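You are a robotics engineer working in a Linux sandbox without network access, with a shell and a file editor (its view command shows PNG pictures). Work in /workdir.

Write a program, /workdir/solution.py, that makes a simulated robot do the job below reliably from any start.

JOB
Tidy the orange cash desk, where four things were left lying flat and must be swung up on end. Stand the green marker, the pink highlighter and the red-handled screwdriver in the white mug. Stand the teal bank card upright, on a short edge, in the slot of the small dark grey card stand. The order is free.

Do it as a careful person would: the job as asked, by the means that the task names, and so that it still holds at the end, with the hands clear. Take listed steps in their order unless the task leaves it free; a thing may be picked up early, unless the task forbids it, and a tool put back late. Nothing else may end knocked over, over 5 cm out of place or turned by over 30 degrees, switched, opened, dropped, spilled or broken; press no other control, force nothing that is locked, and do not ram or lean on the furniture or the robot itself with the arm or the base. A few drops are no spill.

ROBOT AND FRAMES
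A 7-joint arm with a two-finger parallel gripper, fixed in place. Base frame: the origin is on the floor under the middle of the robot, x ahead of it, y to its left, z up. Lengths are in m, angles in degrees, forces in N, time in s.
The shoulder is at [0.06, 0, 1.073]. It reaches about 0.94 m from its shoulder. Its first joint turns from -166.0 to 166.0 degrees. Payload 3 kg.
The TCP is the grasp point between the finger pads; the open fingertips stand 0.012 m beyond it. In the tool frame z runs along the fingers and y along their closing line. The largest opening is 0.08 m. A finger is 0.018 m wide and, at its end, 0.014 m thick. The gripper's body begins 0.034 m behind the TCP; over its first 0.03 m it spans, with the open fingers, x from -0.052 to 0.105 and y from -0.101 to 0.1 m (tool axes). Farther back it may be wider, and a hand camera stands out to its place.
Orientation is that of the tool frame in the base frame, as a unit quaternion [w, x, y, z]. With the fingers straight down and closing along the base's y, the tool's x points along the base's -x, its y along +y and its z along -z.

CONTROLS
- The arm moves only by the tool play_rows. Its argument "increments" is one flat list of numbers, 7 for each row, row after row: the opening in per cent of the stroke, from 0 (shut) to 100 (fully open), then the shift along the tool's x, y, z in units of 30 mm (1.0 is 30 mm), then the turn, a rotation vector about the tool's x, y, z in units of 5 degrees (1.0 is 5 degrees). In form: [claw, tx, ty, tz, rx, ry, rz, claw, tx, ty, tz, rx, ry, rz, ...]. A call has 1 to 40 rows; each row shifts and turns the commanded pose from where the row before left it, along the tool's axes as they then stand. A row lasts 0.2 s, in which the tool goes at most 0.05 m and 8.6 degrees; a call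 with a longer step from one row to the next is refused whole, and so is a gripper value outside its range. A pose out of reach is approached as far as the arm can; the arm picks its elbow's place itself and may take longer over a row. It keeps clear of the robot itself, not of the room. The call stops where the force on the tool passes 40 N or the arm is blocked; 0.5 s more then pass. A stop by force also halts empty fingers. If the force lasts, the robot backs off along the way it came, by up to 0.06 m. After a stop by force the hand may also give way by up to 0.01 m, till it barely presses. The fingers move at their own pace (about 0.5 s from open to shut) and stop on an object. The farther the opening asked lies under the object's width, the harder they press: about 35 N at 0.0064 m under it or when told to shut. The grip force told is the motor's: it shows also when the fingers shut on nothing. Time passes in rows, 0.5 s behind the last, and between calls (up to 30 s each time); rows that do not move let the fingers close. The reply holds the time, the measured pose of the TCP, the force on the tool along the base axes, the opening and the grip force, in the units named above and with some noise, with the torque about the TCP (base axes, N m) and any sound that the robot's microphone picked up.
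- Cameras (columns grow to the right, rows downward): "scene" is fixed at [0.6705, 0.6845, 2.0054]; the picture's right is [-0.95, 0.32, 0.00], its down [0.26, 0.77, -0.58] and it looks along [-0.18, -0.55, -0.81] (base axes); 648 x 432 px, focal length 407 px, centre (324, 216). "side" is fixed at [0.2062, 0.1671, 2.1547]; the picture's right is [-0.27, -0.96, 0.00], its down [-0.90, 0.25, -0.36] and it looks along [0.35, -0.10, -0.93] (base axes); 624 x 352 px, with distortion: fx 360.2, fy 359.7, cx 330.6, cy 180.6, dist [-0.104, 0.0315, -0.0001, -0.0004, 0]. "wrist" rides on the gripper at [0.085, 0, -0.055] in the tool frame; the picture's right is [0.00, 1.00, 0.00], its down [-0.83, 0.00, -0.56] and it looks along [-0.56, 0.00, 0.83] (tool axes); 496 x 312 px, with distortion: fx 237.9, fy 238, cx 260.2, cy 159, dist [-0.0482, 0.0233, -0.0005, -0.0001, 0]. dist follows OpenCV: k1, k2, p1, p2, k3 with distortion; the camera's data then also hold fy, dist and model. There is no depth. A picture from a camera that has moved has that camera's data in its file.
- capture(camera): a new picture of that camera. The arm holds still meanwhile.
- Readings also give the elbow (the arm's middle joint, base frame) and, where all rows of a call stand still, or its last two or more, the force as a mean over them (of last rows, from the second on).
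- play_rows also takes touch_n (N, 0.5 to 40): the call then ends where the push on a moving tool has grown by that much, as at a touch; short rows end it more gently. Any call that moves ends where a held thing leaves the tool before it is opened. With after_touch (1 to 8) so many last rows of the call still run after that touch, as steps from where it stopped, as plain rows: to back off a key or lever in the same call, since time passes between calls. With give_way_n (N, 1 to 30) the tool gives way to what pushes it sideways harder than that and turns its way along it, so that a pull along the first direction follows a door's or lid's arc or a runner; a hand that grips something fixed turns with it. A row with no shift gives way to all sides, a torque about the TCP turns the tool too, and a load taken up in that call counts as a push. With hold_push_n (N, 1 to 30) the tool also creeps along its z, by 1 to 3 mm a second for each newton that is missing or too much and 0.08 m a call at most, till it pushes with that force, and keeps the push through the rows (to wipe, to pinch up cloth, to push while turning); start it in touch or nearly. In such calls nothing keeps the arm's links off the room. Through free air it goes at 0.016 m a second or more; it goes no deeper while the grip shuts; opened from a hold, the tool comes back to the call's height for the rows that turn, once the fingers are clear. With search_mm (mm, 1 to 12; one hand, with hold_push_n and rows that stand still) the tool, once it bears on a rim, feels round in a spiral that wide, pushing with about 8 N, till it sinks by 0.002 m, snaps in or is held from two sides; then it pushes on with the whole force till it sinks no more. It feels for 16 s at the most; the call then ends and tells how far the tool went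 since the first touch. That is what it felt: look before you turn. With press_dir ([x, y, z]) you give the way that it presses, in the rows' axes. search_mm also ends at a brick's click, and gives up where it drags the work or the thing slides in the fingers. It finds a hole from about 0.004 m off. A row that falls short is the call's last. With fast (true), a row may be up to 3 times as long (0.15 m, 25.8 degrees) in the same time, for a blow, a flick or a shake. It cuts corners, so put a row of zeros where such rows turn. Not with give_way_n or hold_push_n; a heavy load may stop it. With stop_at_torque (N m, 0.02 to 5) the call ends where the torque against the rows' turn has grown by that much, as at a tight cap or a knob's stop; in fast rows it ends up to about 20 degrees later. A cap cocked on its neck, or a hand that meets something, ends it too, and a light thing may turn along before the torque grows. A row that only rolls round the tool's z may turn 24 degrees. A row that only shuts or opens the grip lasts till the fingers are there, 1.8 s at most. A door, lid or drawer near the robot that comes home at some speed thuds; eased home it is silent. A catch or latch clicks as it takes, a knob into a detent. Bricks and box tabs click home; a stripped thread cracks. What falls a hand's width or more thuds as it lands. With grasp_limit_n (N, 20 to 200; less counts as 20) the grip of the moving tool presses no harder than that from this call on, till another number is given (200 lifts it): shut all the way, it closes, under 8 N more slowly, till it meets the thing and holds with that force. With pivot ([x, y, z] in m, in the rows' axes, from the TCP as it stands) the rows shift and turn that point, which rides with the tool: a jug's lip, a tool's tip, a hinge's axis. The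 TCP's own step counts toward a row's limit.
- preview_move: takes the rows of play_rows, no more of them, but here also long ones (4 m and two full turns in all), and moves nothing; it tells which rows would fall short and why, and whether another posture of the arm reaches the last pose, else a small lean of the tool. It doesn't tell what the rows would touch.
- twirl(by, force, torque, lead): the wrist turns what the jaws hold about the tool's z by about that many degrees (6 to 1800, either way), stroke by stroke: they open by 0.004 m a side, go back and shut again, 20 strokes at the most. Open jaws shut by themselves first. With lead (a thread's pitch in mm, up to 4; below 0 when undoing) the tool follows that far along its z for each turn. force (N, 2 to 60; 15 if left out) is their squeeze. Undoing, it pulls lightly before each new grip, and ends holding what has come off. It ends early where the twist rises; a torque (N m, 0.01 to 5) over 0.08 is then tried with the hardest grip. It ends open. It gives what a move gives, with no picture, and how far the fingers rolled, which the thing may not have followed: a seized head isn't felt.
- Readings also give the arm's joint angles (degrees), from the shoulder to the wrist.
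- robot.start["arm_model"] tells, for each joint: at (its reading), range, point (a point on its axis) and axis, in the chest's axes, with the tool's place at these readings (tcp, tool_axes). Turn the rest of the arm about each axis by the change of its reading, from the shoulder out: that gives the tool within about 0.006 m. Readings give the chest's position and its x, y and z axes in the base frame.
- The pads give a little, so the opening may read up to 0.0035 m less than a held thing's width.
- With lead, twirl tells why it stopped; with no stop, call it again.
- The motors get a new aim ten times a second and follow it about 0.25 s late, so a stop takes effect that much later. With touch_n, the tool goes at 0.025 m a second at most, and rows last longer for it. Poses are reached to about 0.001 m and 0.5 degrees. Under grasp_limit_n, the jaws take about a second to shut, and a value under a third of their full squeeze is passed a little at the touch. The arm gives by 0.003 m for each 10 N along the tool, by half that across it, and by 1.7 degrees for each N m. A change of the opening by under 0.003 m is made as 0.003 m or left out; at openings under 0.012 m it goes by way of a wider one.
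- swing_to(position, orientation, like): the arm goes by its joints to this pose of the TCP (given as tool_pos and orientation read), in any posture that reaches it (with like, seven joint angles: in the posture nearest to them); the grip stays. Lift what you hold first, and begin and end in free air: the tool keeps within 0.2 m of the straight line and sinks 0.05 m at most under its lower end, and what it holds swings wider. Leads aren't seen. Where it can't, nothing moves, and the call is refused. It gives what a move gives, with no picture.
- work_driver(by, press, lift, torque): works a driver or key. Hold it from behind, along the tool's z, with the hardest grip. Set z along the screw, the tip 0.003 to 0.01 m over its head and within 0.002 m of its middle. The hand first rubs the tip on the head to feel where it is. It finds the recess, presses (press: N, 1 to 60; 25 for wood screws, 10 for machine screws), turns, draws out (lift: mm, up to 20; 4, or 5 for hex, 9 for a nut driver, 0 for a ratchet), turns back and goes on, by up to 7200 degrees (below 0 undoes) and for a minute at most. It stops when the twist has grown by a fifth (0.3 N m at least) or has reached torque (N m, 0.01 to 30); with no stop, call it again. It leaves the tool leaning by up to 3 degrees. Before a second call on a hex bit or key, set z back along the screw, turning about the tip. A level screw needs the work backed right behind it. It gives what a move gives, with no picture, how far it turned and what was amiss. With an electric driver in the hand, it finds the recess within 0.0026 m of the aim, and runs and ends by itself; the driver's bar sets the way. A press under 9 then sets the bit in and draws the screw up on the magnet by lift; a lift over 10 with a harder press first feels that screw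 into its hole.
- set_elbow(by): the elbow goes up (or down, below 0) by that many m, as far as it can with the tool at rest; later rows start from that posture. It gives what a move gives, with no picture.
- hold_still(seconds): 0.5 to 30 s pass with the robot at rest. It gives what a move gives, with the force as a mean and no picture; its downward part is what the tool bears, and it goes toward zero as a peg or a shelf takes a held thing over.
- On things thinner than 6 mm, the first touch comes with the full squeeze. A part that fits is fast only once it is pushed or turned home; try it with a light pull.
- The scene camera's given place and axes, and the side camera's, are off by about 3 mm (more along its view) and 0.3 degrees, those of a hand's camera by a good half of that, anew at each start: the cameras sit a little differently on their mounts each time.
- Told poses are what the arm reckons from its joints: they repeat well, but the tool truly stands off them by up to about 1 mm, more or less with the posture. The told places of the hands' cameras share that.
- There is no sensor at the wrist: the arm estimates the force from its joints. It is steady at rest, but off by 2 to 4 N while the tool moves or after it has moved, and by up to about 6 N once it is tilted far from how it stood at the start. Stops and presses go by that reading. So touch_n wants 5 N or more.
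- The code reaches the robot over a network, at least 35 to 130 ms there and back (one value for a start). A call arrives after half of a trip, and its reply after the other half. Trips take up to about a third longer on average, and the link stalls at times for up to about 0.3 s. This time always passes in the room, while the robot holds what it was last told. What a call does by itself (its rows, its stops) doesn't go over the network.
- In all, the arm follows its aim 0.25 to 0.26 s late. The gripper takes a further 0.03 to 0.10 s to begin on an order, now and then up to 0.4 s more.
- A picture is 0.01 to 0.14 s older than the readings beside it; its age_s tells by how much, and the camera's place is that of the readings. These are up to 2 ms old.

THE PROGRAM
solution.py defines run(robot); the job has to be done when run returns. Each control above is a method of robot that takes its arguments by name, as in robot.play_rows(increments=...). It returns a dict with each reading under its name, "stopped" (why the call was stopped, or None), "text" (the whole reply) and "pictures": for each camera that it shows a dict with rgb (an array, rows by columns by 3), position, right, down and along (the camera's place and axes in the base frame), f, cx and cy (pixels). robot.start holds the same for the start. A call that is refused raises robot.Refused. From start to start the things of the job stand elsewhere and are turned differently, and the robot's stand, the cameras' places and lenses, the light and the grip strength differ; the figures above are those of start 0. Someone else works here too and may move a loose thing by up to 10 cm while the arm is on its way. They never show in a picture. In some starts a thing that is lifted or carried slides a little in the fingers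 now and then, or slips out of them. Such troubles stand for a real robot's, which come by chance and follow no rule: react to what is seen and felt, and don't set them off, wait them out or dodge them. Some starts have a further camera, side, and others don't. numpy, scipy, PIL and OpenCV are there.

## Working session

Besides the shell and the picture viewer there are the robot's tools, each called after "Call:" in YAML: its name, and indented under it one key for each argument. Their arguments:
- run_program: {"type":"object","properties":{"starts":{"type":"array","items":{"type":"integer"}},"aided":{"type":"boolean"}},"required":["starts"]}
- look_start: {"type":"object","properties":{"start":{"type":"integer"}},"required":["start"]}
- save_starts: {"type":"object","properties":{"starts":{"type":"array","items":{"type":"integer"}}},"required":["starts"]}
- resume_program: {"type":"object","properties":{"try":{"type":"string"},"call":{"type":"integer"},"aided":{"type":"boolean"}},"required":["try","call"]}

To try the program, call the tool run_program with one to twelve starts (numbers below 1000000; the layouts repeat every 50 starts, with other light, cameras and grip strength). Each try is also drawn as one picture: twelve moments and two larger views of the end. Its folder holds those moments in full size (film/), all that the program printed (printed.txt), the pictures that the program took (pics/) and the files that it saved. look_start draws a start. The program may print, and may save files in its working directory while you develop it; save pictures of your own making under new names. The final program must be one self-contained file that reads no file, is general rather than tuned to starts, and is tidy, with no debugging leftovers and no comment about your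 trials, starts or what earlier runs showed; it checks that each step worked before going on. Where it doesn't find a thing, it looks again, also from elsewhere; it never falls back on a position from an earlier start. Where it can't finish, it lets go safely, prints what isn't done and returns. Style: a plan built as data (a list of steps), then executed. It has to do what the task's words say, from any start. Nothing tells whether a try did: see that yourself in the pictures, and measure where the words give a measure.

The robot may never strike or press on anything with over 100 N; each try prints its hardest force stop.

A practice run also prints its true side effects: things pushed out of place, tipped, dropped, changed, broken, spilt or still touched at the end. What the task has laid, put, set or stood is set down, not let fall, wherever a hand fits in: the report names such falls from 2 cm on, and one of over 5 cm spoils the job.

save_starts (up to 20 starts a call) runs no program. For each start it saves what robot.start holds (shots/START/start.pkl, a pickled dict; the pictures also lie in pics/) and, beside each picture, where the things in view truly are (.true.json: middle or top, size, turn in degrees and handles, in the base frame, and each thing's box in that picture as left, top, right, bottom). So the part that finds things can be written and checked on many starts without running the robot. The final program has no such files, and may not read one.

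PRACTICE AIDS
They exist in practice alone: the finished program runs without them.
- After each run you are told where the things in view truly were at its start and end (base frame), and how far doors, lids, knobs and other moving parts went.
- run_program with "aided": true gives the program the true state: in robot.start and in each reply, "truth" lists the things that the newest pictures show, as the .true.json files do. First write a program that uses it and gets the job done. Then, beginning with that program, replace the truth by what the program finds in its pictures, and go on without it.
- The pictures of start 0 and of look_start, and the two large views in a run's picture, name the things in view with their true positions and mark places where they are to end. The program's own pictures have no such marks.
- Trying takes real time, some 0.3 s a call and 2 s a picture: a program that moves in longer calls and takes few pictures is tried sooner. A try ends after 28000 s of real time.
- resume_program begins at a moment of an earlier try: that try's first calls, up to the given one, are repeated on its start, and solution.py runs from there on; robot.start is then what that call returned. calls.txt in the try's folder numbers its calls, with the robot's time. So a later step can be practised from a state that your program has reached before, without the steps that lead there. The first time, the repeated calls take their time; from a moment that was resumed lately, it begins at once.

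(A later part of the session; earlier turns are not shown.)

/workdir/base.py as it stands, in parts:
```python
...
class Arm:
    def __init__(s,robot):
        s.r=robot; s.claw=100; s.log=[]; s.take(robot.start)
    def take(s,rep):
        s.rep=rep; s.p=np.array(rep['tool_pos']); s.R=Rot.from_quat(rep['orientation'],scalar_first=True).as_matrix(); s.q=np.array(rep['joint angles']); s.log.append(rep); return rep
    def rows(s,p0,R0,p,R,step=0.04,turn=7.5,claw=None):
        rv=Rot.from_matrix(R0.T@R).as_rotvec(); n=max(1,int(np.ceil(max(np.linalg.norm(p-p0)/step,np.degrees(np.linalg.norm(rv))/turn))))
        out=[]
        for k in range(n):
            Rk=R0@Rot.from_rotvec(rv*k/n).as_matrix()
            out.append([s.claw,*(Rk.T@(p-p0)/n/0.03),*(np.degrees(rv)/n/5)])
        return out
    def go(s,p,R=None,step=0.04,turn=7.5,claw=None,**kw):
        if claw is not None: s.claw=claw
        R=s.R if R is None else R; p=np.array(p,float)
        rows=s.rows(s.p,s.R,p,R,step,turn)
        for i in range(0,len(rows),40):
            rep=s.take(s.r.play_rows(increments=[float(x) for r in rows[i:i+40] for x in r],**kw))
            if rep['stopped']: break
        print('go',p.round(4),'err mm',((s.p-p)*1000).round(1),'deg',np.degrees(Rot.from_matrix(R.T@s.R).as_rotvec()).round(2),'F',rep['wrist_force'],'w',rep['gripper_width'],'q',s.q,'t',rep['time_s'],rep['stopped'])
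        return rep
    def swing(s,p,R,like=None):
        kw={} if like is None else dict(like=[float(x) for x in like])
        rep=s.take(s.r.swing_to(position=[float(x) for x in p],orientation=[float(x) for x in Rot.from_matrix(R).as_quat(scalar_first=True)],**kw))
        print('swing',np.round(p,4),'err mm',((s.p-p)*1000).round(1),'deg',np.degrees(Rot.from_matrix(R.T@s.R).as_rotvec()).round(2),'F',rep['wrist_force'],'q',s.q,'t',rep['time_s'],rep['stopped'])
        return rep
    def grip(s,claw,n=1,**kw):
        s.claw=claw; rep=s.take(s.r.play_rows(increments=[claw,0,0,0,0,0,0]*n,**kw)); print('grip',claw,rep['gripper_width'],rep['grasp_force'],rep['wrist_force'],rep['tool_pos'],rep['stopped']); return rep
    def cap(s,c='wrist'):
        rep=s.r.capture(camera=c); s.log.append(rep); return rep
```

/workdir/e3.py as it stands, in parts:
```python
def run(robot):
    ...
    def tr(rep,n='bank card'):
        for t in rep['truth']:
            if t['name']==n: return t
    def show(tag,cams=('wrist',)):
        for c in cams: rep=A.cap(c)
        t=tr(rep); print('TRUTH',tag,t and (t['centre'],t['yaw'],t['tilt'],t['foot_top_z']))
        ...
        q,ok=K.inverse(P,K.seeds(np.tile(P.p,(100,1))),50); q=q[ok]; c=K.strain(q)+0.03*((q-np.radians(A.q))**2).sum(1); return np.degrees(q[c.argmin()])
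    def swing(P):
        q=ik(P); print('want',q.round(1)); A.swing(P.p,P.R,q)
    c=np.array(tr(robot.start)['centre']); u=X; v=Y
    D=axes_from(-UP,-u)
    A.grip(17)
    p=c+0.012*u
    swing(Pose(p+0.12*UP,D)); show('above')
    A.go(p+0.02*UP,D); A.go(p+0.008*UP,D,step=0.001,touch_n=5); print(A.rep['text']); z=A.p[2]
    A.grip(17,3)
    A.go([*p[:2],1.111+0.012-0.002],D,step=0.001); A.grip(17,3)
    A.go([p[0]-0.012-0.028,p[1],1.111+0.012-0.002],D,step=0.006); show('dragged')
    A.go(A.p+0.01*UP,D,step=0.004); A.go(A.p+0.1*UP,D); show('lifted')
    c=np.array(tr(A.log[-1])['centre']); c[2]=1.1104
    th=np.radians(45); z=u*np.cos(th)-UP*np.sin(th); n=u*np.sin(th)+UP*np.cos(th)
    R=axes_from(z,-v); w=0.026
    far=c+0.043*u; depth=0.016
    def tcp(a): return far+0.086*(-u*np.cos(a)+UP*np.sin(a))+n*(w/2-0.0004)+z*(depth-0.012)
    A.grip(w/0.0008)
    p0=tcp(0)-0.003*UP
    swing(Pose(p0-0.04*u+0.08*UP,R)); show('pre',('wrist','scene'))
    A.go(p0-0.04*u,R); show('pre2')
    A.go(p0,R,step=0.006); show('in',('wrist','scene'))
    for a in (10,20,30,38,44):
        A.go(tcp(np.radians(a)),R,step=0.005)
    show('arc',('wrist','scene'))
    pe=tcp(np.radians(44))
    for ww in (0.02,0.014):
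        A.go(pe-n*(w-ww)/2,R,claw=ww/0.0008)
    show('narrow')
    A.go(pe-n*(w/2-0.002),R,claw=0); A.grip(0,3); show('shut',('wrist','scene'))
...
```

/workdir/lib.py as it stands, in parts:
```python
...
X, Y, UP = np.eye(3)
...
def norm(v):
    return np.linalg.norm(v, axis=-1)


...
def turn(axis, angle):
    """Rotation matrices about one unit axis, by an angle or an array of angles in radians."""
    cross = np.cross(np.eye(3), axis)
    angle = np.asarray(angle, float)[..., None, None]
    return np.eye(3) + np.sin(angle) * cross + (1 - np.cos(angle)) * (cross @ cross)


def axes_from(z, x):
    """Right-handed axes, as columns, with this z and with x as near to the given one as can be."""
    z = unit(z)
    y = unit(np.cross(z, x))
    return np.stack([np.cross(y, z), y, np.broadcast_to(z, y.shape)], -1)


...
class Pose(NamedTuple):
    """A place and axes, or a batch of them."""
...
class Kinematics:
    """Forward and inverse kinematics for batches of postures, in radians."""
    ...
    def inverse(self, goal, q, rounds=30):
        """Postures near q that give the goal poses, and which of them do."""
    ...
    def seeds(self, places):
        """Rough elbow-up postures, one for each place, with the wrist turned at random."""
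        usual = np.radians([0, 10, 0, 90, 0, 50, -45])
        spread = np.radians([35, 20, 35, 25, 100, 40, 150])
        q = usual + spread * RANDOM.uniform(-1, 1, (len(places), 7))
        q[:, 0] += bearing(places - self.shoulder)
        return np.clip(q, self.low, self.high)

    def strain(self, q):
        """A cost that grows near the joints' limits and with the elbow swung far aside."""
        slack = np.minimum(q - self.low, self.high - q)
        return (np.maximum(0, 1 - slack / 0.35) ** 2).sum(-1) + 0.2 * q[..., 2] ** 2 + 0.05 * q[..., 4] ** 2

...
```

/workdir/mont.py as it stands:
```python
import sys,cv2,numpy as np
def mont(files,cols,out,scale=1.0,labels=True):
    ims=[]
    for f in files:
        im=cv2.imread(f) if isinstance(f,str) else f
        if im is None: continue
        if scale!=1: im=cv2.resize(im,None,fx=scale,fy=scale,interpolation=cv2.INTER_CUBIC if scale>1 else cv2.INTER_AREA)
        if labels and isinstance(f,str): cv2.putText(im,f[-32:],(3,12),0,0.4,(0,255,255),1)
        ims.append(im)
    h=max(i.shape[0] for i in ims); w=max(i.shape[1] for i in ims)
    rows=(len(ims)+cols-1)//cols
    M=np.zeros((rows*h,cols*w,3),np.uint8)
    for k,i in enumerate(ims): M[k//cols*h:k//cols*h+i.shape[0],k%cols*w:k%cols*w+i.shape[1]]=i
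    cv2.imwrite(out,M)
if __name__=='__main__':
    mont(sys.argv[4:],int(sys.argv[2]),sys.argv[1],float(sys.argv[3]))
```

View /workdir/runs/005_start0/film.png

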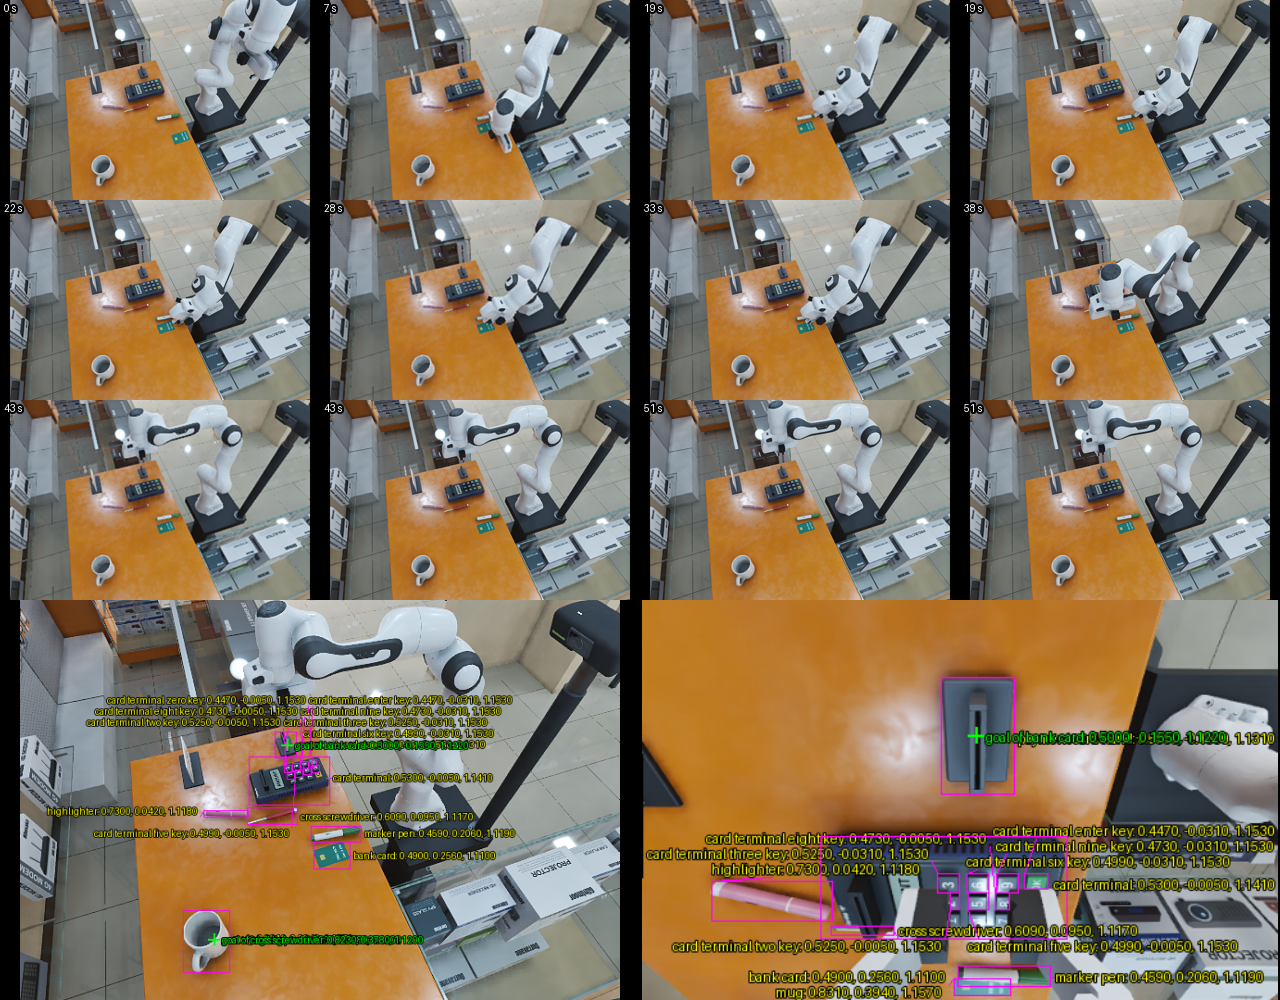

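```bash
cd /workdir && python3 - <<'E'
s=open('base.py').read()
s=s.replace("s.take(robot.start)","s.take(robot.start); s.cp,s.cR=s.p,s.R")
s=s.replace("R=s.R if R is None else R; p=np.array(p,float)\n        rows=s.rows(s.p,s.R,p,R,step,turn)","R=s.cR if R is None else R; p=np.array(p,float)\n        rows=s.rows(s.cp,s.cR,p,R,step,turn)")
s=s.replace("        print('go',","        s.cp,s.cR=(s.p,s.R) if rep['stopped'] or np.linalg.norm(s.p-p)>0.008 else (p,R)\n        print('go',")
s=s.replace("        print('swing',","        s.cp,s.cR=np.array(p),R\n        print('swing',")
s=s.replace("rep['time_s'],rep['stopped'])","rep['time_s'],(rep['stopped'] or '')[:70])")
open('base.py','w').write(s)
s=open('e3.py').read()
s=s.replace("""    A.go(p+0.02*UP,D); A.go(p+0.008*UP,D,step=0.001,touch_n=5); print(A.rep['text']); z=A.p[2]
    A.grip(17,3)
""","""    print(A.rep['text'])
    A.go(p+0.03*UP,D); show('close'); goal=p-0.04*u
    p=np.array(tr(A.cap('side'))['centre'])+0.012*u
    A.go(p+0.03*UP,D)
    for d in ([0.0003,0,0],)*3+([0,0.0001,0],)*3+([0,0,-0.001],)*3+([0,0,0],)*2: A.go(A.cp+d)
    for d in (0.2,0.2,0.2,0.5,-1.1): A.go(A.cp,turn(UP,np.radians(d))@A.cR)
    A.go(p+0.02*UP,D); A.go(p+0.008*UP,D,step=0.001,touch_n=5)
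""")
s=s.replace("A.go([p[0]-0.012-0.028,p[1],1.111+0.012-0.002],D,step=0.006)","A.go([p[0],goal[1],1.121],D,step=0.006); show('side'); A.go([*goal[:2],1.121],D,step=0.006)")
s=s.replace("A.go(A.p+0.01*UP,D,step=0.004); A.go(A.p+0.1*UP,D)","A.go(A.cp+0.01*UP,D,step=0.004); A.go(A.cp+0.1*UP,D)")
s=s.replace("    th=np.radians(45)","    assert c[0]<0.405\n    th=np.radians(45)")
s=s.replace("A.go(p0,R,step=0.006)","A.go(p0,R,step=0.006,touch_n=8)")
open('e3.py','w').write(s)
E
cat base.py lib.py e3.py > solution.py
```

```text
(no output)
```

Call:
run_program:
  starts: [0]
  aided: true

```text
start 0: the program ran to its end; ended at 63 s after 75 calls; force stops 0; side effects: none; picture: runs/006_start0/film.png
truly, at the start (base frame, m): marker pen middle [0.459, 0.206, 1.119], turned 174.0 degrees; mug middle [0.831, 0.394, 1.157], turned 65.0 degrees; highlighter middle [0.73, 0.042, 1.118], turned 160.0 degrees; cross screwdriver middle [0.609, 0.095, 1.117], turned -90.0 degrees; bank card middle [0.437, 0.335, 1.11], turned -90.0 degrees; payment card stand first well top [0.5, -0.155, 1.122], turned -90.0 degrees
truly, at the end (base frame, m): marker pen middle [0.459, 0.206, 1.119], turned 174.0 degrees; mug middle [0.831, 0.394, 1.157], turned 65.0 degrees; highlighter middle [0.73, 0.042, 1.118], turned 160.0 degrees; cross screwdriver middle [0.609, 0.095, 1.117], turned -90.0 degrees; bank card middle [0.498, -0.154, 1.165], turned -90.0 degrees; payment card stand first well top [0.5, -0.155, 1.122], turned -90.0 degrees; payment card stand middle [0.5, -0.155, 1.131], turned -90.0 degrees; card terminal six key middle [0.499, -0.031, 1.153], slid to -0.0 (shut 0.0, open 0.003); card terminal nine key middle [0.473, -0.031, 1.153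], slid to -0.0 (shut 0.0, open 0.003); card terminal three key middle [0.525, -0.031, 1.153], slid to -0.0 (shut 0.0, open 0.003); card terminal enter key middle [0.447, -0.031, 1.153], slid to -0.0 (shut 0.0, open 0.003); card terminal five key middle [0.499, -0.005, 1.153], slid to -0.0 (shut 0.0, open 0.003); card terminal eight key middle [0.473, -0.005, 1.153], slid to -0.0 (shut 0.0, open 0.003); card terminal two key middle [0.525, -0.005, 1.153], slid to -0.0 (shut 0.0, open 0.003); card terminal zero key middle [0.447, -0.005, 1.153], slid to -0.0 (shut 0.0, open 0.003); card terminal middle [0.53, -0.005, 1.141], turned -90.0 degrees
truly, parts that move: card terminal clear key slides from 0 (shut) to 3 (open) mm: -0 at the start, -0 to -0 on the way, -0 at the end; card terminal seven key slides from 0 (shut) to 3 (open) mm: -0 at the start, -0 to -0 on the way, -0 at the end; card terminal four key slides from 0 (shut) to 3 (open) mm: -0 at the start, -0 to -0 on the way, -0 at the end; card terminal one key slides from 0 (shut) to 3 (open) mm: -0 at the start, -0 to -0 on the way, -0 at the end; card terminal zero key slides from 0 (shut) to 3 (open) mm: -0 at the start, -0 to -0 on the way, -0 at the end; card terminal eight key slides from 0 (shut) to 3 (open) mm: -0 at the start, -0 to -0 on the way, -0 at the end; card terminal five key slides from 0 (shut) to 3 (open) mm: -0 at the start, -0 to -0 on the way, -0 at the end; card terminal two key slides from 0 (shut) to 3 (open) mm: -0 at the start, -0 to -0 on the way, -0 at the end
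0.5 -28.9   3.1 142.2 -47.9  47.7  -9.1] t 41.7 
TRUTH arc ([0.422, 0.336, 1.137], -90.0, 52, [1.11, 1.163])
go [0.3918 0.335  1.1741] err mm [-0.5  0.3 -0.3] deg [-0.1   0.12 -0.14] F [0.5, -1.6, 1.4] w 0.0201 q [ 50.5 -28.9   3.4 142.5 -47.9  47.7  -8.7] t 43.3 
go [0.3896 0.335  1.172 ] err mm [-0.4  0.  -0.3] deg [-0.1   0.12 -0.14] F [1.2, -1.2, 2.2] w 0.0139 q [ 50.6 -29.1   3.6 142.9 -48.   47.7  -8.4] t 44.6 
TRUTH narrow ([0.423, 0.336, 1.136], -90.0, 53, [1.11, 1.163])
go [0.3861 0.335  1.1684] err mm [-0.5  0.   0.9] deg [ 0.41  0.12 -0.14] F [2.8, -0.9, 3.5] w 0.0 q [ 50.5 -29.5   4.  143.5 -48.5  47.5  -7.5] t 45.4 
grip 0 0.0 34.6 [2.4, -1.1, 3.8] [0.3855, 0.335, 1.1693] None
TRUTH shut ([0.423, 0.336, 1.138], -90.0, 51, [1.11, 1.165])
go [0.4655 0.335  1.2693] err mm [-0.9 -0.1 -0.4] deg [-0.18  0.19 -0.17] F [-0.7, -0.5, 1.1] w 0.0 q [ 49.2 -22.9  -1.4 125.7 -42.3  52.1 -23.1] t 48.7 
TRUTH up ([0.499, 0.336, 1.234], -90.0, 45, [1.203, 1.265])
go [0.4646 0.3349 1.2689] err mm [-0.2  0.7 -0.2] deg [-0.24  0.08 -0.16] F [-1.4, -0.4, 0.6] w 0.0 q [ 52.5  -5.3 -12.1  95.4  -1.1  90.  -49.6] t 50.9 
TRUTH vertical ([0.464, 0.336, 1.22], -90.0, 0, [1.177, 1.263])
go [ 0.5   -0.155  1.29 ] err mm [-0.5 -0.6  0.2] deg [-0.08 -0.08 -0.16] F [0.1, -0.4, -0.8] w 0.0 q [ 40.2 -24.2 -45.8 102.1 -17.1  95.1 -94.7] t 54.2 
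go [ 0.5   -0.155  1.244] err mm [-1.4  0.  -0.4] deg [-0.08  0.24 -0.16] F [-0.4, -0.8, 0.3] w 0.0 q [ 38.6 -26.4 -45.5 110.6 -18.6  88.7 -93.3] t 55.2 
TRUTH over ([0.499, -0.154, 1.195], -90.0, 1, [1.152, 1.238])
go [ 0.5   -0.155  1.238] err mm [-0.8 -0.4 -0.4] deg [ 0.    0.16 -0.16] F [-0.7, 0.3, 0.7] w 0.0 q [ 38.5 -26.5 -45.7 111.6 -18.7  87.8 -93.3] t 56.1 
go [ 0.5   -0.155  1.238] err mm [-0.9 -0.4 -0.3] deg [ 0.    0.16 -0.16] F [-0.7, 0.4, 0.8] w 0.0 q [ 38.5 -26.5 -45.6 111.6 -18.7  87.8 -93.3] t 56.9 
TRUTH over2 ([0.5, -0.155, 1.188], -90.0, 1, [1.146, 1.231])
go [ 0.5   -0.155  1.202] err mm [-0.5  0.5 11.9] deg [-0.08  0.08 -0.16] F [-0.7, -1.5, 1.2] w 0.0 q [ 37.9 -26.9 -46.  115.3 -19.2  84.5 -93. ] t 60.5 stopped in row 15: the force on the tool changed by as much as was ask
TRUTH in ([0.5, -0.154, 1.165], -90.0, 1, [1.122, 1.208])
grip 25 0.0201 0.0 [-0.5, -1.3, 0.8] [0.4995, -0.1545, 1.2139] None
go [ 0.4995 -0.1545  1.2939] err mm [-0.7 -0.5  0.7] deg [ 0.    0.16 -0.16] F [-0.8, -0.3, 0.1] w 0.0201 q [ 38.6 -23.5 -44.6 101.5 -16.5  95.4 -95.2] t 62.8 
TRUTH end ([0.498, -0.154, 1.165], -90.0, 4, [1.122, 1.207])
```

```bash
cd /workdir && d=$(ls -d runs/* | tail -1); head -58 $d/printed.txt | sed -e 's/ q \[.*\] t / t /' | cut -c1-170; python3 mont.py v/a.png 4 1 $(ls $d/pics/*wrist.png | tail -16)
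```

```text
grip 17 0.0139 0.0 [0.1, 0.2, -0.1] [0.1745, 0.2878, 1.4715] None
want [ 43.   -8.6  -2.  105.   -0.3  83.6  41. ]
swing [0.449 0.335 1.23 ] err mm [ 0.6 -0.5  0.2] deg [-0.11  0.34  0.23] F [-0.8, -1.2, -0.1] t 3.0 
TRUTH above ([0.437, 0.335, 1.11], -90.0, 90, [1.11, 1.111])
time_s: 3.0
tool_pos: [0.4496, 0.3345, 1.2302]
orientation: [-0.003, 0.002, 1.0, 0.001]
wrist_force: [-0.8, -1.2, -0.1]
moment: [0.05, -0.03, -0.01]
gripper_width: 0.0139
grasp_force: 0.0
joint angles: [41.8, -8.5, -1.2, 104.8, 0.1, 83.8, 40.8]
elbow: [0.0869, 0.0222, 1.3981]
chest position: [0.0002, 0.0, 1.073]
chest axes: [[1.0, -0.0001, 0.0], [0.0001, 1.0, 0.0001], [0.0, -0.0001, 1.0]]
go [0.449 0.335 1.14 ] err mm [-0.4 -0.3  0.3] deg [0.   0.11 0.11] F [-0.6, 0.5, 1.2] w 0.0139 t 4.3 
TRUTH close ([0.437, 0.335, 1.11], -90.0, 90, [1.11, 1.111])
go [0.449 0.335 1.14 ] err mm [-0.3 -0.2  0.4] deg [0.   0.11 0.11] F [-0.6, 0.4, 0.9] w 0.0139 t 5.2 
go [0.4493 0.335  1.14  ] err mm [-0.6 -0.3  0.4] deg [0.11 0.11 0.11] F [-0.6, 0.4, 1.0] w 0.0139 t 6.0 
go [0.4496 0.335  1.14  ] err mm [0.4 0.3 0.4] deg [0.11 0.11 0.11] F [-1.4, 0.3, 1.2] w 0.0139 t 6.8 
go [0.4499 0.335  1.14  ] err mm [-0.   0.3  0.4] deg [0.   0.11 0.11] F [-1.4, 0.4, 1.2] w 0.0139 t 7.5 
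go [0.4499 0.3351 1.14  ] err mm [-0.   0.2  0.3] deg [0.   0.11 0.11] F [-1.3, 0.3, 1.2] w 0.0139 t 8.3 
go [0.4499 0.3352 1.14  ] err mm [-0.   0.1  0.3] deg [0.   0.11 0.11] F [-1.4, 0.3, 1.2] w 0.0139 t 9.1 
go [0.4499 0.3353 1.14  ] err mm [-0.   0.   0.3] deg [0.   0.11 0.11] F [-1.4, 0.3, 1.2] w 0.0139 t 9.9 
go [0.4499 0.3353 1.139 ] err mm [0.1 0.1 0.2] deg [0.11 0.11 0.11] F [-1.1, 0.5, 1.3] w 0.0139 t 10.7 
go [0.4499 0.3353 1.138 ] err mm [ 0.2 -0.1  0.2] deg [0.   0.11 0.11] F [-1.4, 0.9, 1.1] w 0.0139 t 11.5 
go [0.4499 0.3353 1.137 ] err mm [0.1 0.  0.2] deg [0.11 0.11 0.11] F [-1.2, 0.2, 1.1] w 0.0139 t 12.3 
go [0.4499 0.3353 1.137 ] err mm [0.1 0.  0.3] deg [0.   0.11 0.11] F [-1.1, 0.2, 1.0] w 0.0139 t 13.1 
go [0.4499 0.3353 1.137 ] err mm [0.1 0.  0.3] deg [0.   0.11 0.11] F [-1.1, 0.2, 1.0] w 0.0139 t 13.8 
go [0.4499 0.3353 1.137 ] err mm [0.2 0.  0.3] deg [-0.    0.11 -0.14] F [-0.5, 0.1, 0.7] w 0.0139 t 14.6 
go [0.4499 0.3353 1.137 ] err mm [0.2 0.  0.3] deg [0.11 0.11 0.06] F [-0.6, 0.2, 0.7] w 0.0139 t 15.4 
go [0.4499 0.3353 1.137 ] err mm [0.1 0.  0.3] deg [0.11 0.12 0.26] F [-0.5, 0.1, 0.7] w 0.0139 t 16.1 
go [0.4499 0.3353 1.137 ] err mm [0.1 0.  0.3] deg [0.11 0.12 0.18] F [-0.8, -0.1, 0.7] w 0.0139 t 16.9 
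go [0.4499 0.3353 1.137 ] err mm [ 0.2 -0.1  0.3] deg [0.11 0.11 0.11] F [-1.1, 0.5, 0.8] w 0.0139 t 17.7 
go [0.449 0.335 1.13 ] err mm [-0.1 -0.4  0.1] deg [0.11 0.11 0.11] F [0.6, -0.6, 0.6] w 0.0139 t 18.5 
go [0.449 0.335 1.118] err mm [-0.2 -0.4  5. ] deg [0.11 0.11 0.11] F [-0.3, -0.7, 0.6] w 0.0139 t 21.4 stopped in row 12: the force on the tool changed by as much as was
go [0.449 0.335 1.121] err mm [0.2 0.6 2.3] deg [0.   0.   0.11] F [-0.8, -1.2, 3.8] w 0.0139 t 22.6 
grip 17 0.0139 0.0 [-0.7, -1.1, 3.8] [0.4492, 0.3356, 1.1233] None
go [0.449 0.335 1.121] err mm [0.3 0.6 2.3] deg [0.   0.   0.11] F [-0.7, -1.1, 3.8] w 0.0139 t 24.6 
TRUTH side ([0.437, 0.335, 1.11], -90.0, 90, [1.11, 1.111])
go [0.409 0.335 1.121] err mm [0.6 0.1 2.1] deg [ 0.   -0.11 -0.34] F [1.7, 0.2, 5.6] w 0.0139 t 26.6 
TRUTH dragged ([0.401, 0.335, 1.11], -90.0, 90, [1.11, 1.111])
go [0.409 0.335 1.131] err mm [0.2 0.4 0.3] deg [ 0.    0.   -0.34] F [-0.7, -0.9, -1.1] w 0.0139 t 27.9 
go [0.409 0.335 1.231] err mm [ 0.1 -0.1  0. ] deg [ 0.    0.   -0.34] F [0.0, -0.1, 0.2] w 0.0139 t 29.0 
TRUTH lifted ([0.401, 0.335, 1.11], -90.0, 90, [1.11, 1.111])
grip 32.5 0.0258 0.1 [-0.3, -0.1, 0.7] [0.409, 0.3348, 1.2311] None
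want [ 55.3 -36.    7.2 144.5 -43.3  55.6  -7.7]
swing [0.3297 0.335  1.1935] err mm [ 0.1 -0.3 -0.3] deg [-0.1   0.18  0.01] F [0.1, -0.6, 1.5] t 32.1 
TRUTH pre ([0.401, 0.335, 1.11], -90.0, 90, [1.11, 1.111])
go [0.3297 0.335  1.1135] err mm [-0.5  0.4 -0.5] deg [-0.03  0.19 -0.17] F [-0.2, -0.7, 1.3] w 0.0258 t 33.4 
TRUTH pre2 ([0.401, 0.335, 1.11], -90.0, 90, [1.11, 1.111])
go [0.3697 0.335  1.1135] err mm [-0.5  0.   0. ] deg [-0.1   0.12 -0.14] F [-1.6, -0.9, 1.6] w 0.0258 t 35.7 
TRUTH in ([0.401, 0.335, 1.11], -90.0, 90, [1.11, 1.111])
go [0.371  0.335  1.1314] err mm [ 0.1 -0.1  0.3] deg [-0.1   0.12 -0.14] F [-1.0, -0.4, 0.4] w 0.0258 t 37.2 
go [0.3749 0.335  1.1459] err mm [-0.5  0.2  0. ] deg [-0.1   0.12 -0.14] F [-0.8, -0.8, 1.1] w 0.0258 t 38.4 
go [0.3813 0.335  1.1595] err mm [-0.7 -0.6 -0.2] deg [-0.1   0.12 -0.14] F [-0.9, -1.7, 1.1] w 0.0258 t 39.5 
go [0.388  0.335  1.1694] err mm [-0.4  0.  -0.5] deg [-0.1   0.12 -0.14] F [-0.5, 0.3, 1.3] w 0.0258 t 40.7 
go [0.3939 0.335  1.1762] err mm [-0.4 -0.4 -0.6] deg [-0.1   0.27 -0.2 ] F [-0.5, -1.0, 1.3] w 0.0258 t 41.7 
```

View /workdir/v/a.png

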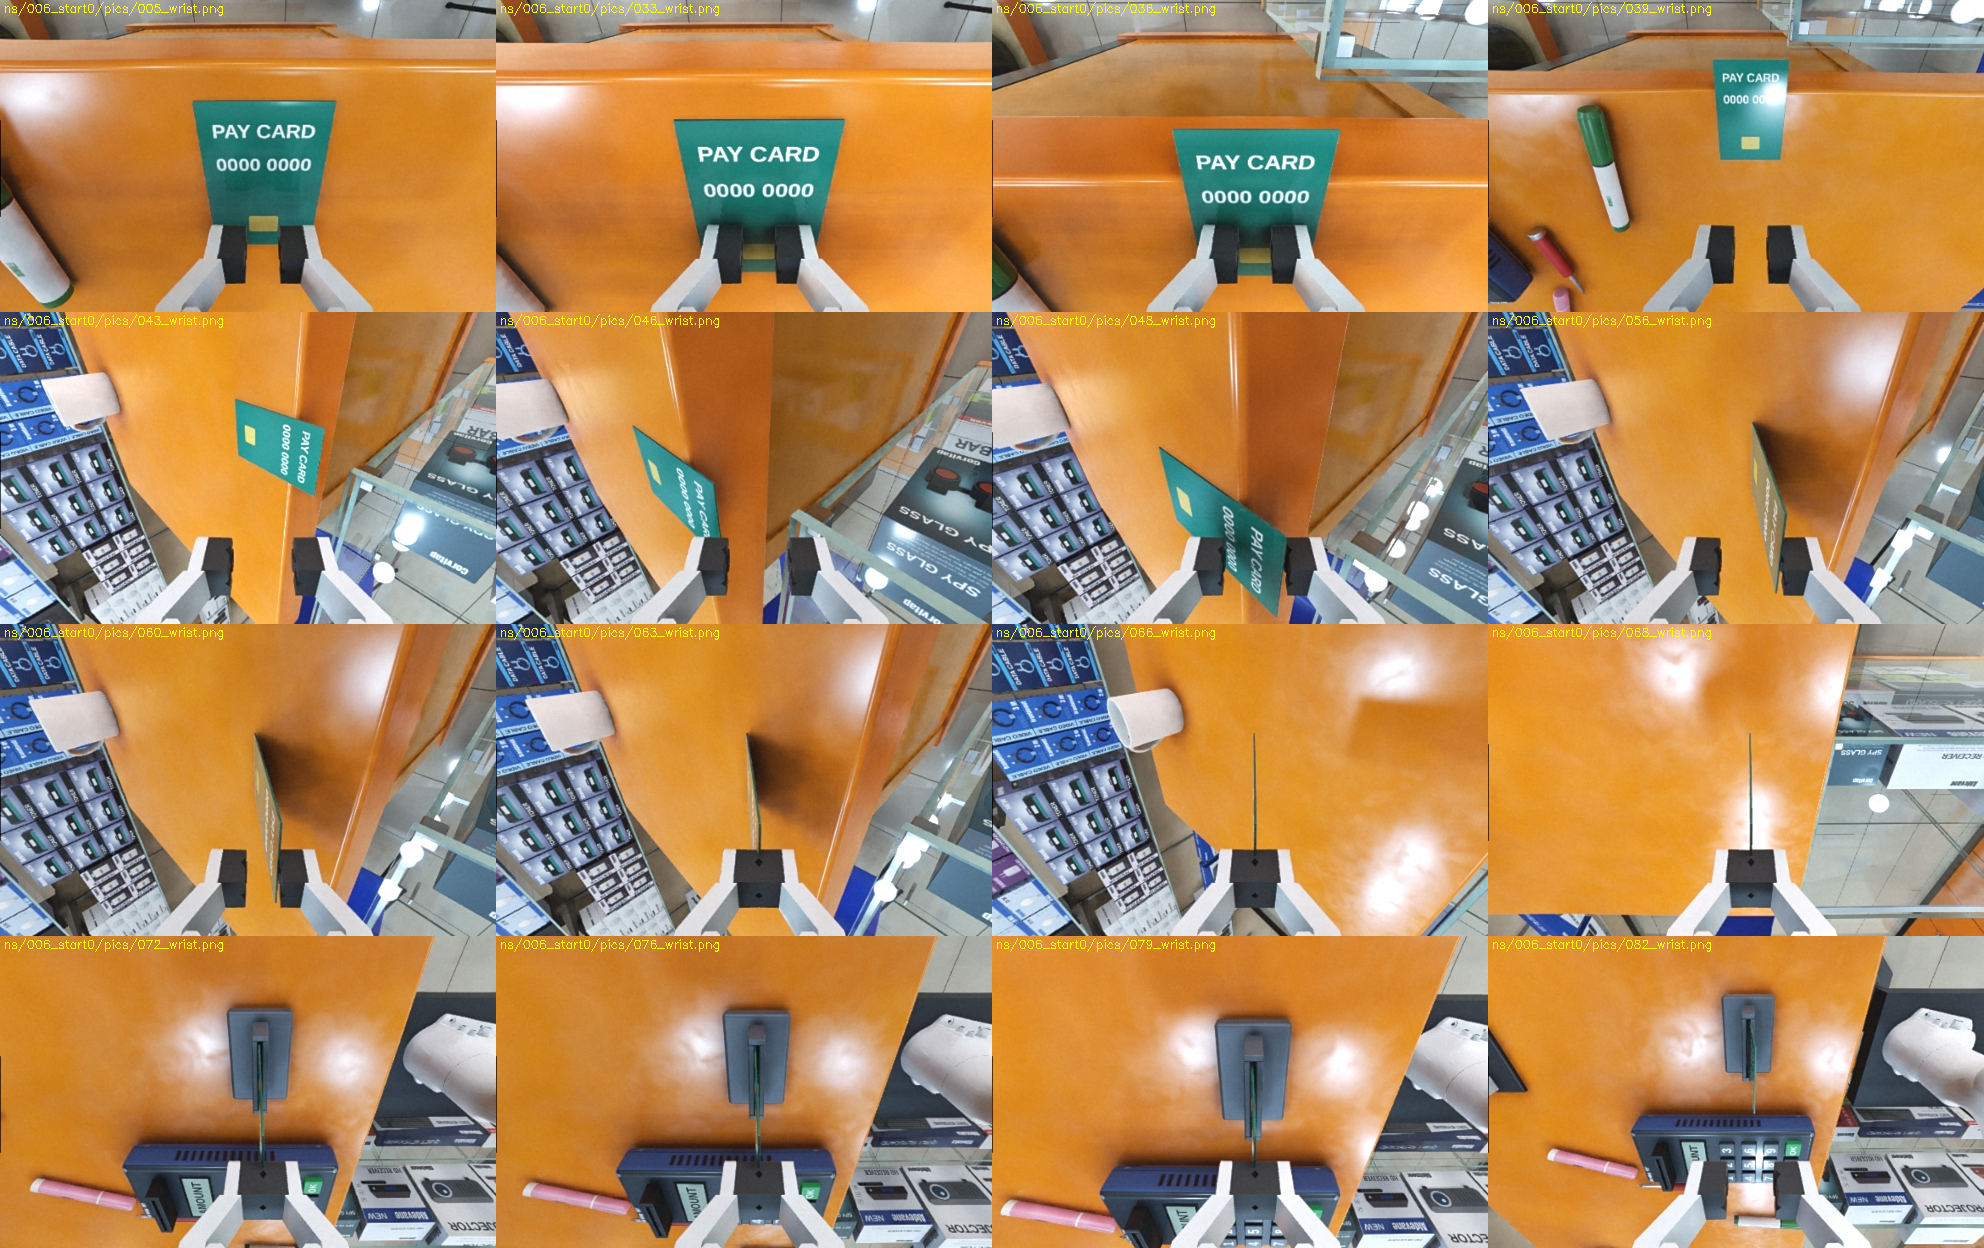

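```bash
cd /workdir && cat > e4.py <<'E'
def run(robot):
    np.set_printoptions(suppress=True,linewidth=200)
    A=Arm(robot); K=Kinematics(robot.start)
    def tr(rep,n='bank card'):
        for t in rep['truth']:
            if t['name']==n: return t
    def show(tag):
        t=tr(A.cap()); a=np.radians(90-t['tilt']); c=np.array(t['centre']); near=c+0.043*np.array([-np.cos(a),0,np.sin(a)])
        print('TRUTH',tag,t['centre'],t['yaw'],90-t['tilt'],'far x',round(c[0]+0.043*np.cos(a),4),'near in tool mm',(1000*A.R.T@(near-A.p)).round(1)); return c
    def swing(P):
        q,ok=K.inverse(P,K.seeds(np.tile(P.p,(100,1))),50); q=q[ok]; c=K.strain(q)+0.03*((q-np.radians(A.q))**2).sum(1); A.swing(P.p,P.R,np.degrees(q[c.argmin()]))
    c=np.array(tr(robot.start)['centre']); u=X; v=Y; goal=c-0.042*u
    D=axes_from(-UP,-u)
    for TH,depth in ((45,0.014),(38,0.014),(30,0.014),(45,0.021)):
        A.grip(17)
        swing(Pose(c+0.012*u+0.1*UP,D))
        for k in range(4):
            A.go(c+0.012*u+0.03*UP,D); c=show('close')
            if norm(c-goal)<0.003: break
            p=c+0.012*u; g=goal+0.012*u
            A.go(p+0.02*UP,D); A.go([*p[:2],1.1205],D,step=0.002); A.go([*g[:2],1.1205],D,step=0.006); print('TRUTH force',A.rep['wrist_force']); A.go(A.cp+0.01*UP,D,step=0.003); c=show('dragged')
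        A.go(A.cp+0.08*UP)
        th=np.radians(TH); z=u*np.cos(th)-UP*np.sin(th); n=u*np.sin(th)+UP*np.cos(th)
        R=axes_from(z,-v); w=0.034; c[2]=1.1104
        far=c+0.043*u
        def tcp(a): return far+0.086*(-u*np.cos(a)+UP*np.sin(a))+n*(w/2-0.0004)+z*(depth-0.012)
        A.grip(w/0.0008)
        p0=tcp(0)-0.004*UP
        swing(Pose(p0-0.04*u+0.08*UP,R)); A.go(p0-0.04*u,R)
        A.go(p0,R,step=0.006,touch_n=8); show(f'in {TH} {depth}')
        for a in (2,6,12,20,28,TH-3):
            if a<=TH-3: A.go(tcp(np.radians(a)),R,step=0.005); show(a)
        A.grip(A.claw,10); show('wait')
        for a in (20,10,0): A.go(tcp(np.radians(a)),R,step=0.005)
        A.go(p0,R); A.go(p0-0.04*u,R,step=0.01); A.go(p0-0.04*u+0.08*UP,R); c=show('back')
E
cat base.py lib.py e4.py > solution.py
```

```text
(no output)
```

Call:
run_program:
  starts: [16]
  aided: true

```text
start 16: the program ran to its end; ended at 165 s after 171 calls; force stops 2, the hardest at 40 N; side effects: none; picture: runs/007_start16/film.png
truly, at the start (base frame, m): marker pen middle [0.513, 0.277, 1.119], turned 110.0 degrees; mug middle [0.805, 0.392, 1.157], turned -41.0 degrees; highlighter middle [0.814, 0.204, 1.118], turned -104.0 degrees; cross screwdriver middle [0.609, 0.145, 1.117], turned -90.0 degrees; bank card middle [0.437, 0.385, 1.11], turned -90.0 degrees; payment card stand first well top [0.5, -0.105, 1.122], turned -90.0 degrees; card terminal clear key middle [0.447, 0.071, 1.153], slid to -0.0 (shut 0.0, open 0.003); card terminal seven key middle [0.473, 0.071, 1.153], slid to -0.0 (shut 0.0, open 0.003); card terminal zero key middle [0.447, 0.045, 1.153], slid to -0.0 (shut 0.0, open 0.003)
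truly, at the end (base frame, m): marker pen middle [0.513, 0.277, 1.119], turned 110.0 degrees; mug middle [0.805, 0.392, 1.157], turned -41.0 degrees; highlighter middle [0.814, 0.204, 1.118], turned -104.0 degrees; cross screwdriver middle [0.609, 0.145, 1.117], turned -90.0 degrees; bank card middle [0.411, 0.386, 1.11], turned -90.0 degrees; payment card stand first well top [0.5, -0.105, 1.122], turned -90.0 degrees; card terminal clear key middle [0.447, 0.071, 1.153], slid to -0.0 (shut 0.0, open 0.003); card terminal seven key middle [0.473, 0.071, 1.153], slid to -0.0 (shut 0.0, open 0.003); camera box middle [0.271, 0.503, 0.865], turned 1.0 degrees; card terminal four key middle [0.499, 0.071, 1.153], slid to -0.0 (shut 0.0, open 0.003); card terminal zero key middle [0.447, 0.045, 1.153], slid to -0.0 (shut 0.0, open 0.003); card terminal eight key middle [0.473, 0.045, 1.153], slid to -0.0 (shut 0.0, open 0.003); card terminal one key middle [0.525, 0.071, 1.153], slid to -0.0 (shut 0.0, open 0.003); card terminal five key middle [0.499, 0.045, 1.153], slid to -0.0 (shut 0.0, open 0.003); card terminal enter key middle [0.447, 0.019, 1.153], slid to -0.0 (shut 0.0, open 0.003); card terminal two key middle [0.525, 0.045, 1.153], slid to -0.0 (shut 0.0, open 0.003)
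truly, parts that move: card terminal clear key slides from 0 (shut) to 3 (open) mm: -0 at the start, -0 to -0 on the way, -0 at the end; card terminal seven key slides from 0 (shut) to 3 (open) mm: -0 at the start, -0 to -0 on the way, -0 at the end; card terminal zero key slides from 0 (shut) to 3 (open) mm: -0 at the start, -0 to -0 on the way, -0 at the end; card terminal four key slides from 0 (shut) to 3 (open) mm: -0 at the start, -0 to -0 on the way, -0 at the end; card terminal one key slides from 0 (shut) to 3 (open) mm: -0 at the start, -0 to -0 on the way, -0 at the end; card terminal eight key slides from 0 (shut) to 3 (open) mm: -0 at the start, -0 to -0 on the way, -0 at the end; card terminal five key slides from 0 (shut) to 3 (open) mm: -0 at the start, -0 to -0 on the way, -0 at the end; card terminal two key slides from 0 (shut) to 3 (open) mm: -0 at the start, -0 to -0 on the way, -0 at the end
5] t 147.3 
TRUTH 2 [0.395, 0.385, 1.111] -90.0 1 far x 0.438 near in tool mm [-0.3 17.9 -7.4]
go [0.3706 0.385  1.1248] err mm [-0.6 -0.2  0.1] deg [ 0.05  0.12 -0.14] F [-0.5, -0.1, -1.4] w 0.0334 q [ 53.2 -20.4   6.7 140.8 -52.4  47.2   2.7] t 148.4 
TRUTH 6 [0.396, 0.385, 1.114] -90.0 5 far x 0.4388 near in tool mm [-0.2 17.  -6.9]
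go [0.372  0.385  1.1337] err mm [-0.4 -0.3 -0.1] deg [ 0.05  0.12 -0.14] F [-0.7, -0.9, -1.0] w 0.0334 q [ 53.3 -20.8   6.5 140.  -51.5  47.8   1.4] t 149.5 
TRUTH 12 [0.397, 0.386, 1.118] -90.0 10 far x 0.4393 near in tool mm [-1.3 17.7 -6.2]
go [0.3753 0.385  1.1452] err mm [-0.1 -0.3  0. ] deg [ 0.05  0.12 -0.14] F [-0.5, -0.7, -1.6] w 0.0334 q [ 53.3 -21.2   6.2 138.8 -50.6  48.6  -0.4] t 150.8 
TRUTH 20 [0.4, 0.386, 1.124] -90.0 18 far x 0.4409 near in tool mm [-1.3 17.  -5.8]
go [0.3802 0.385  1.1561] err mm [-0.2  0.2 -0.3] deg [ 0.05  0.12 -0.14] F [-1.1, -0.5, -0.6] w 0.0334 q [ 53.2 -21.3   5.9 137.6 -49.8  49.3  -2. ] t 152.2 
TRUTH 28 [0.404, 0.386, 1.129] -90.0 25 far x 0.443 near in tool mm [-0.8 16.7 -4.5]
go [0.3922 0.385  1.1733] err mm [ 0.   0.1 -0.8] deg [ 0.05  0.12 -0.14] F [-1.1, -0.5, -1.2] w 0.0334 q [ 52.8 -21.    5.1 135.3 -48.8  49.9  -4.7] t 153.9 
TRUTH 42 [0.413, 0.386, 1.136] -90.0 37 far x 0.4473 near in tool mm [-0.9 17.1 -2.1]
grip 42.5 0.0334 0.0 [-1.1, -0.5, -1.2] [0.3921, 0.3851, 1.1723] None
TRUTH wait [0.413, 0.386, 1.136] -90.0 37 far x 0.4473 near in tool mm [-0.9 16.9 -2.2]
go [0.3753 0.385  1.1452] err mm [-0.2  0.  -0.5] deg [ 0.08  0.09 -0.21] F [0.9, -1.9, 1.4] w 0.0336 q [ 52.7 -21.2   6.7 139.  -50.5  48.4  -0.4] t 158.8 
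go [0.3714 0.385  1.1307] err mm [-0.4 -0.4 -0. ] deg [ 0.08  0.15 -0.06] F [1.0, -0.8, 1.2] w 0.0334 q [ 52.4 -20.8   7.3 140.3 -51.6  47.5   1.6] t 160.0 
go [0.3701 0.385  1.1158] err mm [-0.1 -0.2  0. ] deg [ 0.08  0.15 -0.06] F [0.4, 0.2, 0.5] w 0.0334 q [ 51.9 -19.9   7.7 141.4 -53.   46.2   3.8] t 161.2 
go [0.3701 0.385  1.1118] err mm [-0.3 -0.3  0. ] deg [ 0.08  0.15 -0.06] F [0.1, -0.5, 2.0] w 0.0334 q [ 51.8 -19.6   7.8 141.7 -53.4  45.8   4.3] t 162.0 
go [0.3301 0.385  1.1118] err mm [-0.6  0.6 -0.3] deg [ 0.08  0.09 -0.21] F [1.2, -1.0, 0.0] w 0.0334 q [ 56.  -22.8   9.1 144.2 -51.4  49.5   6.6] t 163.4 
go [0.3301 0.385  1.1918] err mm [-0.6  0.5  0.3] deg [-0.1   0.12 -0.14] F [-0.6, 0.3, -1.7] w 0.0334 q [ 57.1 -27.    8.7 137.1 -44.6  57.2  -3.6] t 164.6 
TRUTH back [0.411, 0.386, 1.11] -90.0 0 far x 0.454 near in tool mm [-0.8 30.7 85.3]
```

```bash
cd /workdir && d=$(ls -d runs/* | tail -1); grep TRUTH $d/printed.txt | cut -c7-
```

```text
close [0.5, 0.392, 1.11] -90.0 0 far x 0.543 near in tool mm [-8.5  7.4 30.5]
force [3.7, 0.0, 4.7]
dragged [0.405, 0.386, 1.11] -90.0 0 far x 0.448 near in tool mm [45.6  1.2 20.4]
close [0.405, 0.386, 1.11] -90.0 0 far x 0.448 near in tool mm [55.9  0.6 30.2]
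force [4.8, -1.1, 4.8]
dragged [0.395, 0.385, 1.11] -90.0 0 far x 0.438 near in tool mm [55.8 -0.  20.6]
close [0.395, 0.385, 1.11] -90.0 0 far x 0.438 near in tool mm [55.8  0.1 30. ]
in 45 0.014 [0.395, 0.385, 1.11] -90.0 0 far x 0.438 near in tool mm [-0.3 13.6 -4.3]
2 [0.397, 0.385, 1.11] -90.0 0 far x 0.44 near in tool mm [-0.4 17.4  2. ]
6 [0.403, 0.385, 1.11] -90.0 0 far x 0.446 near in tool mm [-0.  17.4 10. ]
12 [0.406, 0.385, 1.11] -90.0 0 far x 0.449 near in tool mm [-0.1 22.5 17.9]
20 [0.406, 0.385, 1.11] -90.0 0 far x 0.449 near in tool mm [-0.2 33.5 23.6]
28 [0.406, 0.385, 1.11] -90.0 0 far x 0.449 near in tool mm [ 0.4 44.5 27.7]
42 [0.406, 0.385, 1.11] -90.0 0 far x 0.449 near in tool mm [-0.2 64.9 31. ]
wait [0.406, 0.385, 1.11] -90.0 0 far x 0.449 near in tool mm [-0.2 64.8 31.1]
back [0.406, 0.385, 1.11] -90.0 0 far x 0.449 near in tool mm [ 0.3 34.5 88.3]
close [0.406, 0.385, 1.11] -90.0 0 far x 0.449 near in tool mm [54.3 -0.1 29.9]
force [1.5, 0.2, -0.7]
dragged [0.406, 0.385, 1.11] -90.0 0 far x 0.449 near in tool mm [54.5  0.  24.7]
close [0.406, 0.385, 1.11] -90.0 0 far x 0.449 near in tool mm [55.3  0.5 30.1]
force [4.1, -0.8, 3.9]
dragged [0.395, 0.386, 1.11] -90.0 0 far x 0.438 near in tool mm [55.1  1.6 20. ]
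close [0.395, 0.386, 1.11] -90.0 0 far x 0.438 near in tool mm [55.1 -0.1 29.7]
in 38 0.014 [0.395, 0.386, 1.11] -90.0 0 far x 0.438 near in tool mm [ 0.3 14.  -4.4]
2 [0.395, 0.386, 1.112] -90.0 2 far x 0.438 near in tool mm [ 0.2 16.7 -1.7]
6 [0.396, 0.386, 1.114] -90.0 5 far x 0.4388 near in tool mm [-0.  17.2 -0. ]
12 [0.398, 0.385, 1.118] -90.0 11 far x 0.4402 near in tool mm [ 0.8 16.9  1.1]
20 [0.402, 0.386, 1.124] -90.0 18 far x 0.4429 near in tool mm [ 0.4 16.2  2.8]
28 [0.406, 0.386, 1.129] -90.0 26 far x 0.4446 near in tool mm [ 0.1 16.2  4.2]
35 [0.411, 0.386, 1.132] -90.0 31 far x 0.4479 near in tool mm [-0.2 16.6  6.8]
wait [0.411, 0.386, 1.132] -90.0 31 far x 0.4479 near in tool mm [-0.1 16.5  6.9]
back [0.408, 0.386, 1.11] -90.0 0 far x 0.451 near in tool mm [-0.4 43.8 87.2]
close [0.408, 0.386, 1.11] -90.0 0 far x 0.451 near in tool mm [54.9 -0.3 29.8]
force [1.2, -1.4, 0.5]
dragged [0.408, 0.386, 1.11] -90.0 0 far x 0.451 near in tool mm [54.4 -0.6 23.5]
close [0.408, 0.386, 1.11] -90.0 0 far x 0.451 near in tool mm [55.2  0.1 30.4]
force [4.7, -0.1, 5.3]
dragged [0.396, 0.385, 1.11] -90.0 0 far x 0.439 near in tool mm [54.6 -0.5 20.6]
close [0.396, 0.385, 1.11] -90.0 0 far x 0.439 near in tool mm [55.9  0.4 29.9]
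in 30 0.014 [0.396, 0.385, 1.11] -90.0 0 far x 0.439 near in tool mm [ 0.3 13.9 -3.7]
2 [0.396, 0.385, 1.112] -90.0 2 far x 0.439 near in tool mm [ 0.2 17.  -1.7]
6 [0.396, 0.385, 1.115] -90.0 6 far x 0.4388 near in tool mm [ 0.3 16.7 -1.7]
12 [0.398, 0.385, 1.119] -90.0 12 far x 0.4401 near in tool mm [ 0.3 16.6 -0.4]
20 [0.401, 0.385, 1.125] -90.0 19 far x 0.4417 near in tool mm [ 0.1 16.6  0.7]
27 [0.405, 0.385, 1.129] -90.0 26 far x 0.4436 near in tool mm [-0.  16.3  2.4]
wait [0.405, 0.385, 1.129] -90.0 26 far x 0.4436 near in tool mm [ 0.1 16.4  2.6]
back [0.403, 0.385, 1.11] -90.0 0 far x 0.446 near in tool mm [-0.  59.2 78.1]
close [0.403, 0.385, 1.11] -90.0 0 far x 0.446 near in tool mm [55.1 -0.1 29.9]
force [4.1, -0.6, 5.0]
dragged [0.395, 0.385, 1.11] -90.0 0 far x 0.438 near in tool mm [54.6 -0.4 20.2]
close [0.395, 0.385, 1.11] -90.0 0 far x 0.438 near in tool mm [54.3  0.3 30.2]
in 45 0.021 [0.395, 0.385, 1.11] -90.0 0 far x 0.438 near in tool mm [  0.2  13.4 -11.2]
2 [0.395, 0.385, 1.111] -90.0 1 far x 0.438 near in tool mm [-0.3 17.9 -7.4]
6 [0.396, 0.385, 1.114] -90.0 5 far x 0.4388 near in tool mm [-0.2 17.  -6.9]
12 [0.397, 0.386, 1.118] -90.0 10 far x 0.4393 near in tool mm [-1.3 17.7 -6.2]
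20 [0.4, 0.386, 1.124] -90.0 18 far x 0.4409 near in tool mm [-1.3 17.  -5.8]
28 [0.404, 0.386, 1.129] -90.0 25 far x 0.443 near in tool mm [-0.8 16.7 -4.5]
42 [0.413, 0.386, 1.136] -90.0 37 far x 0.4473 near in tool mm [-0.9 17.1 -2.1]
wait [0.413, 0.386, 1.136] -90.0 37 far x 0.4473 near in tool mm [-0.9 16.9 -2.2]
back [0.411, 0.386, 1.11] -90.0 0 far x 0.454 near in tool mm [-0.8 30.7 85.3]
```

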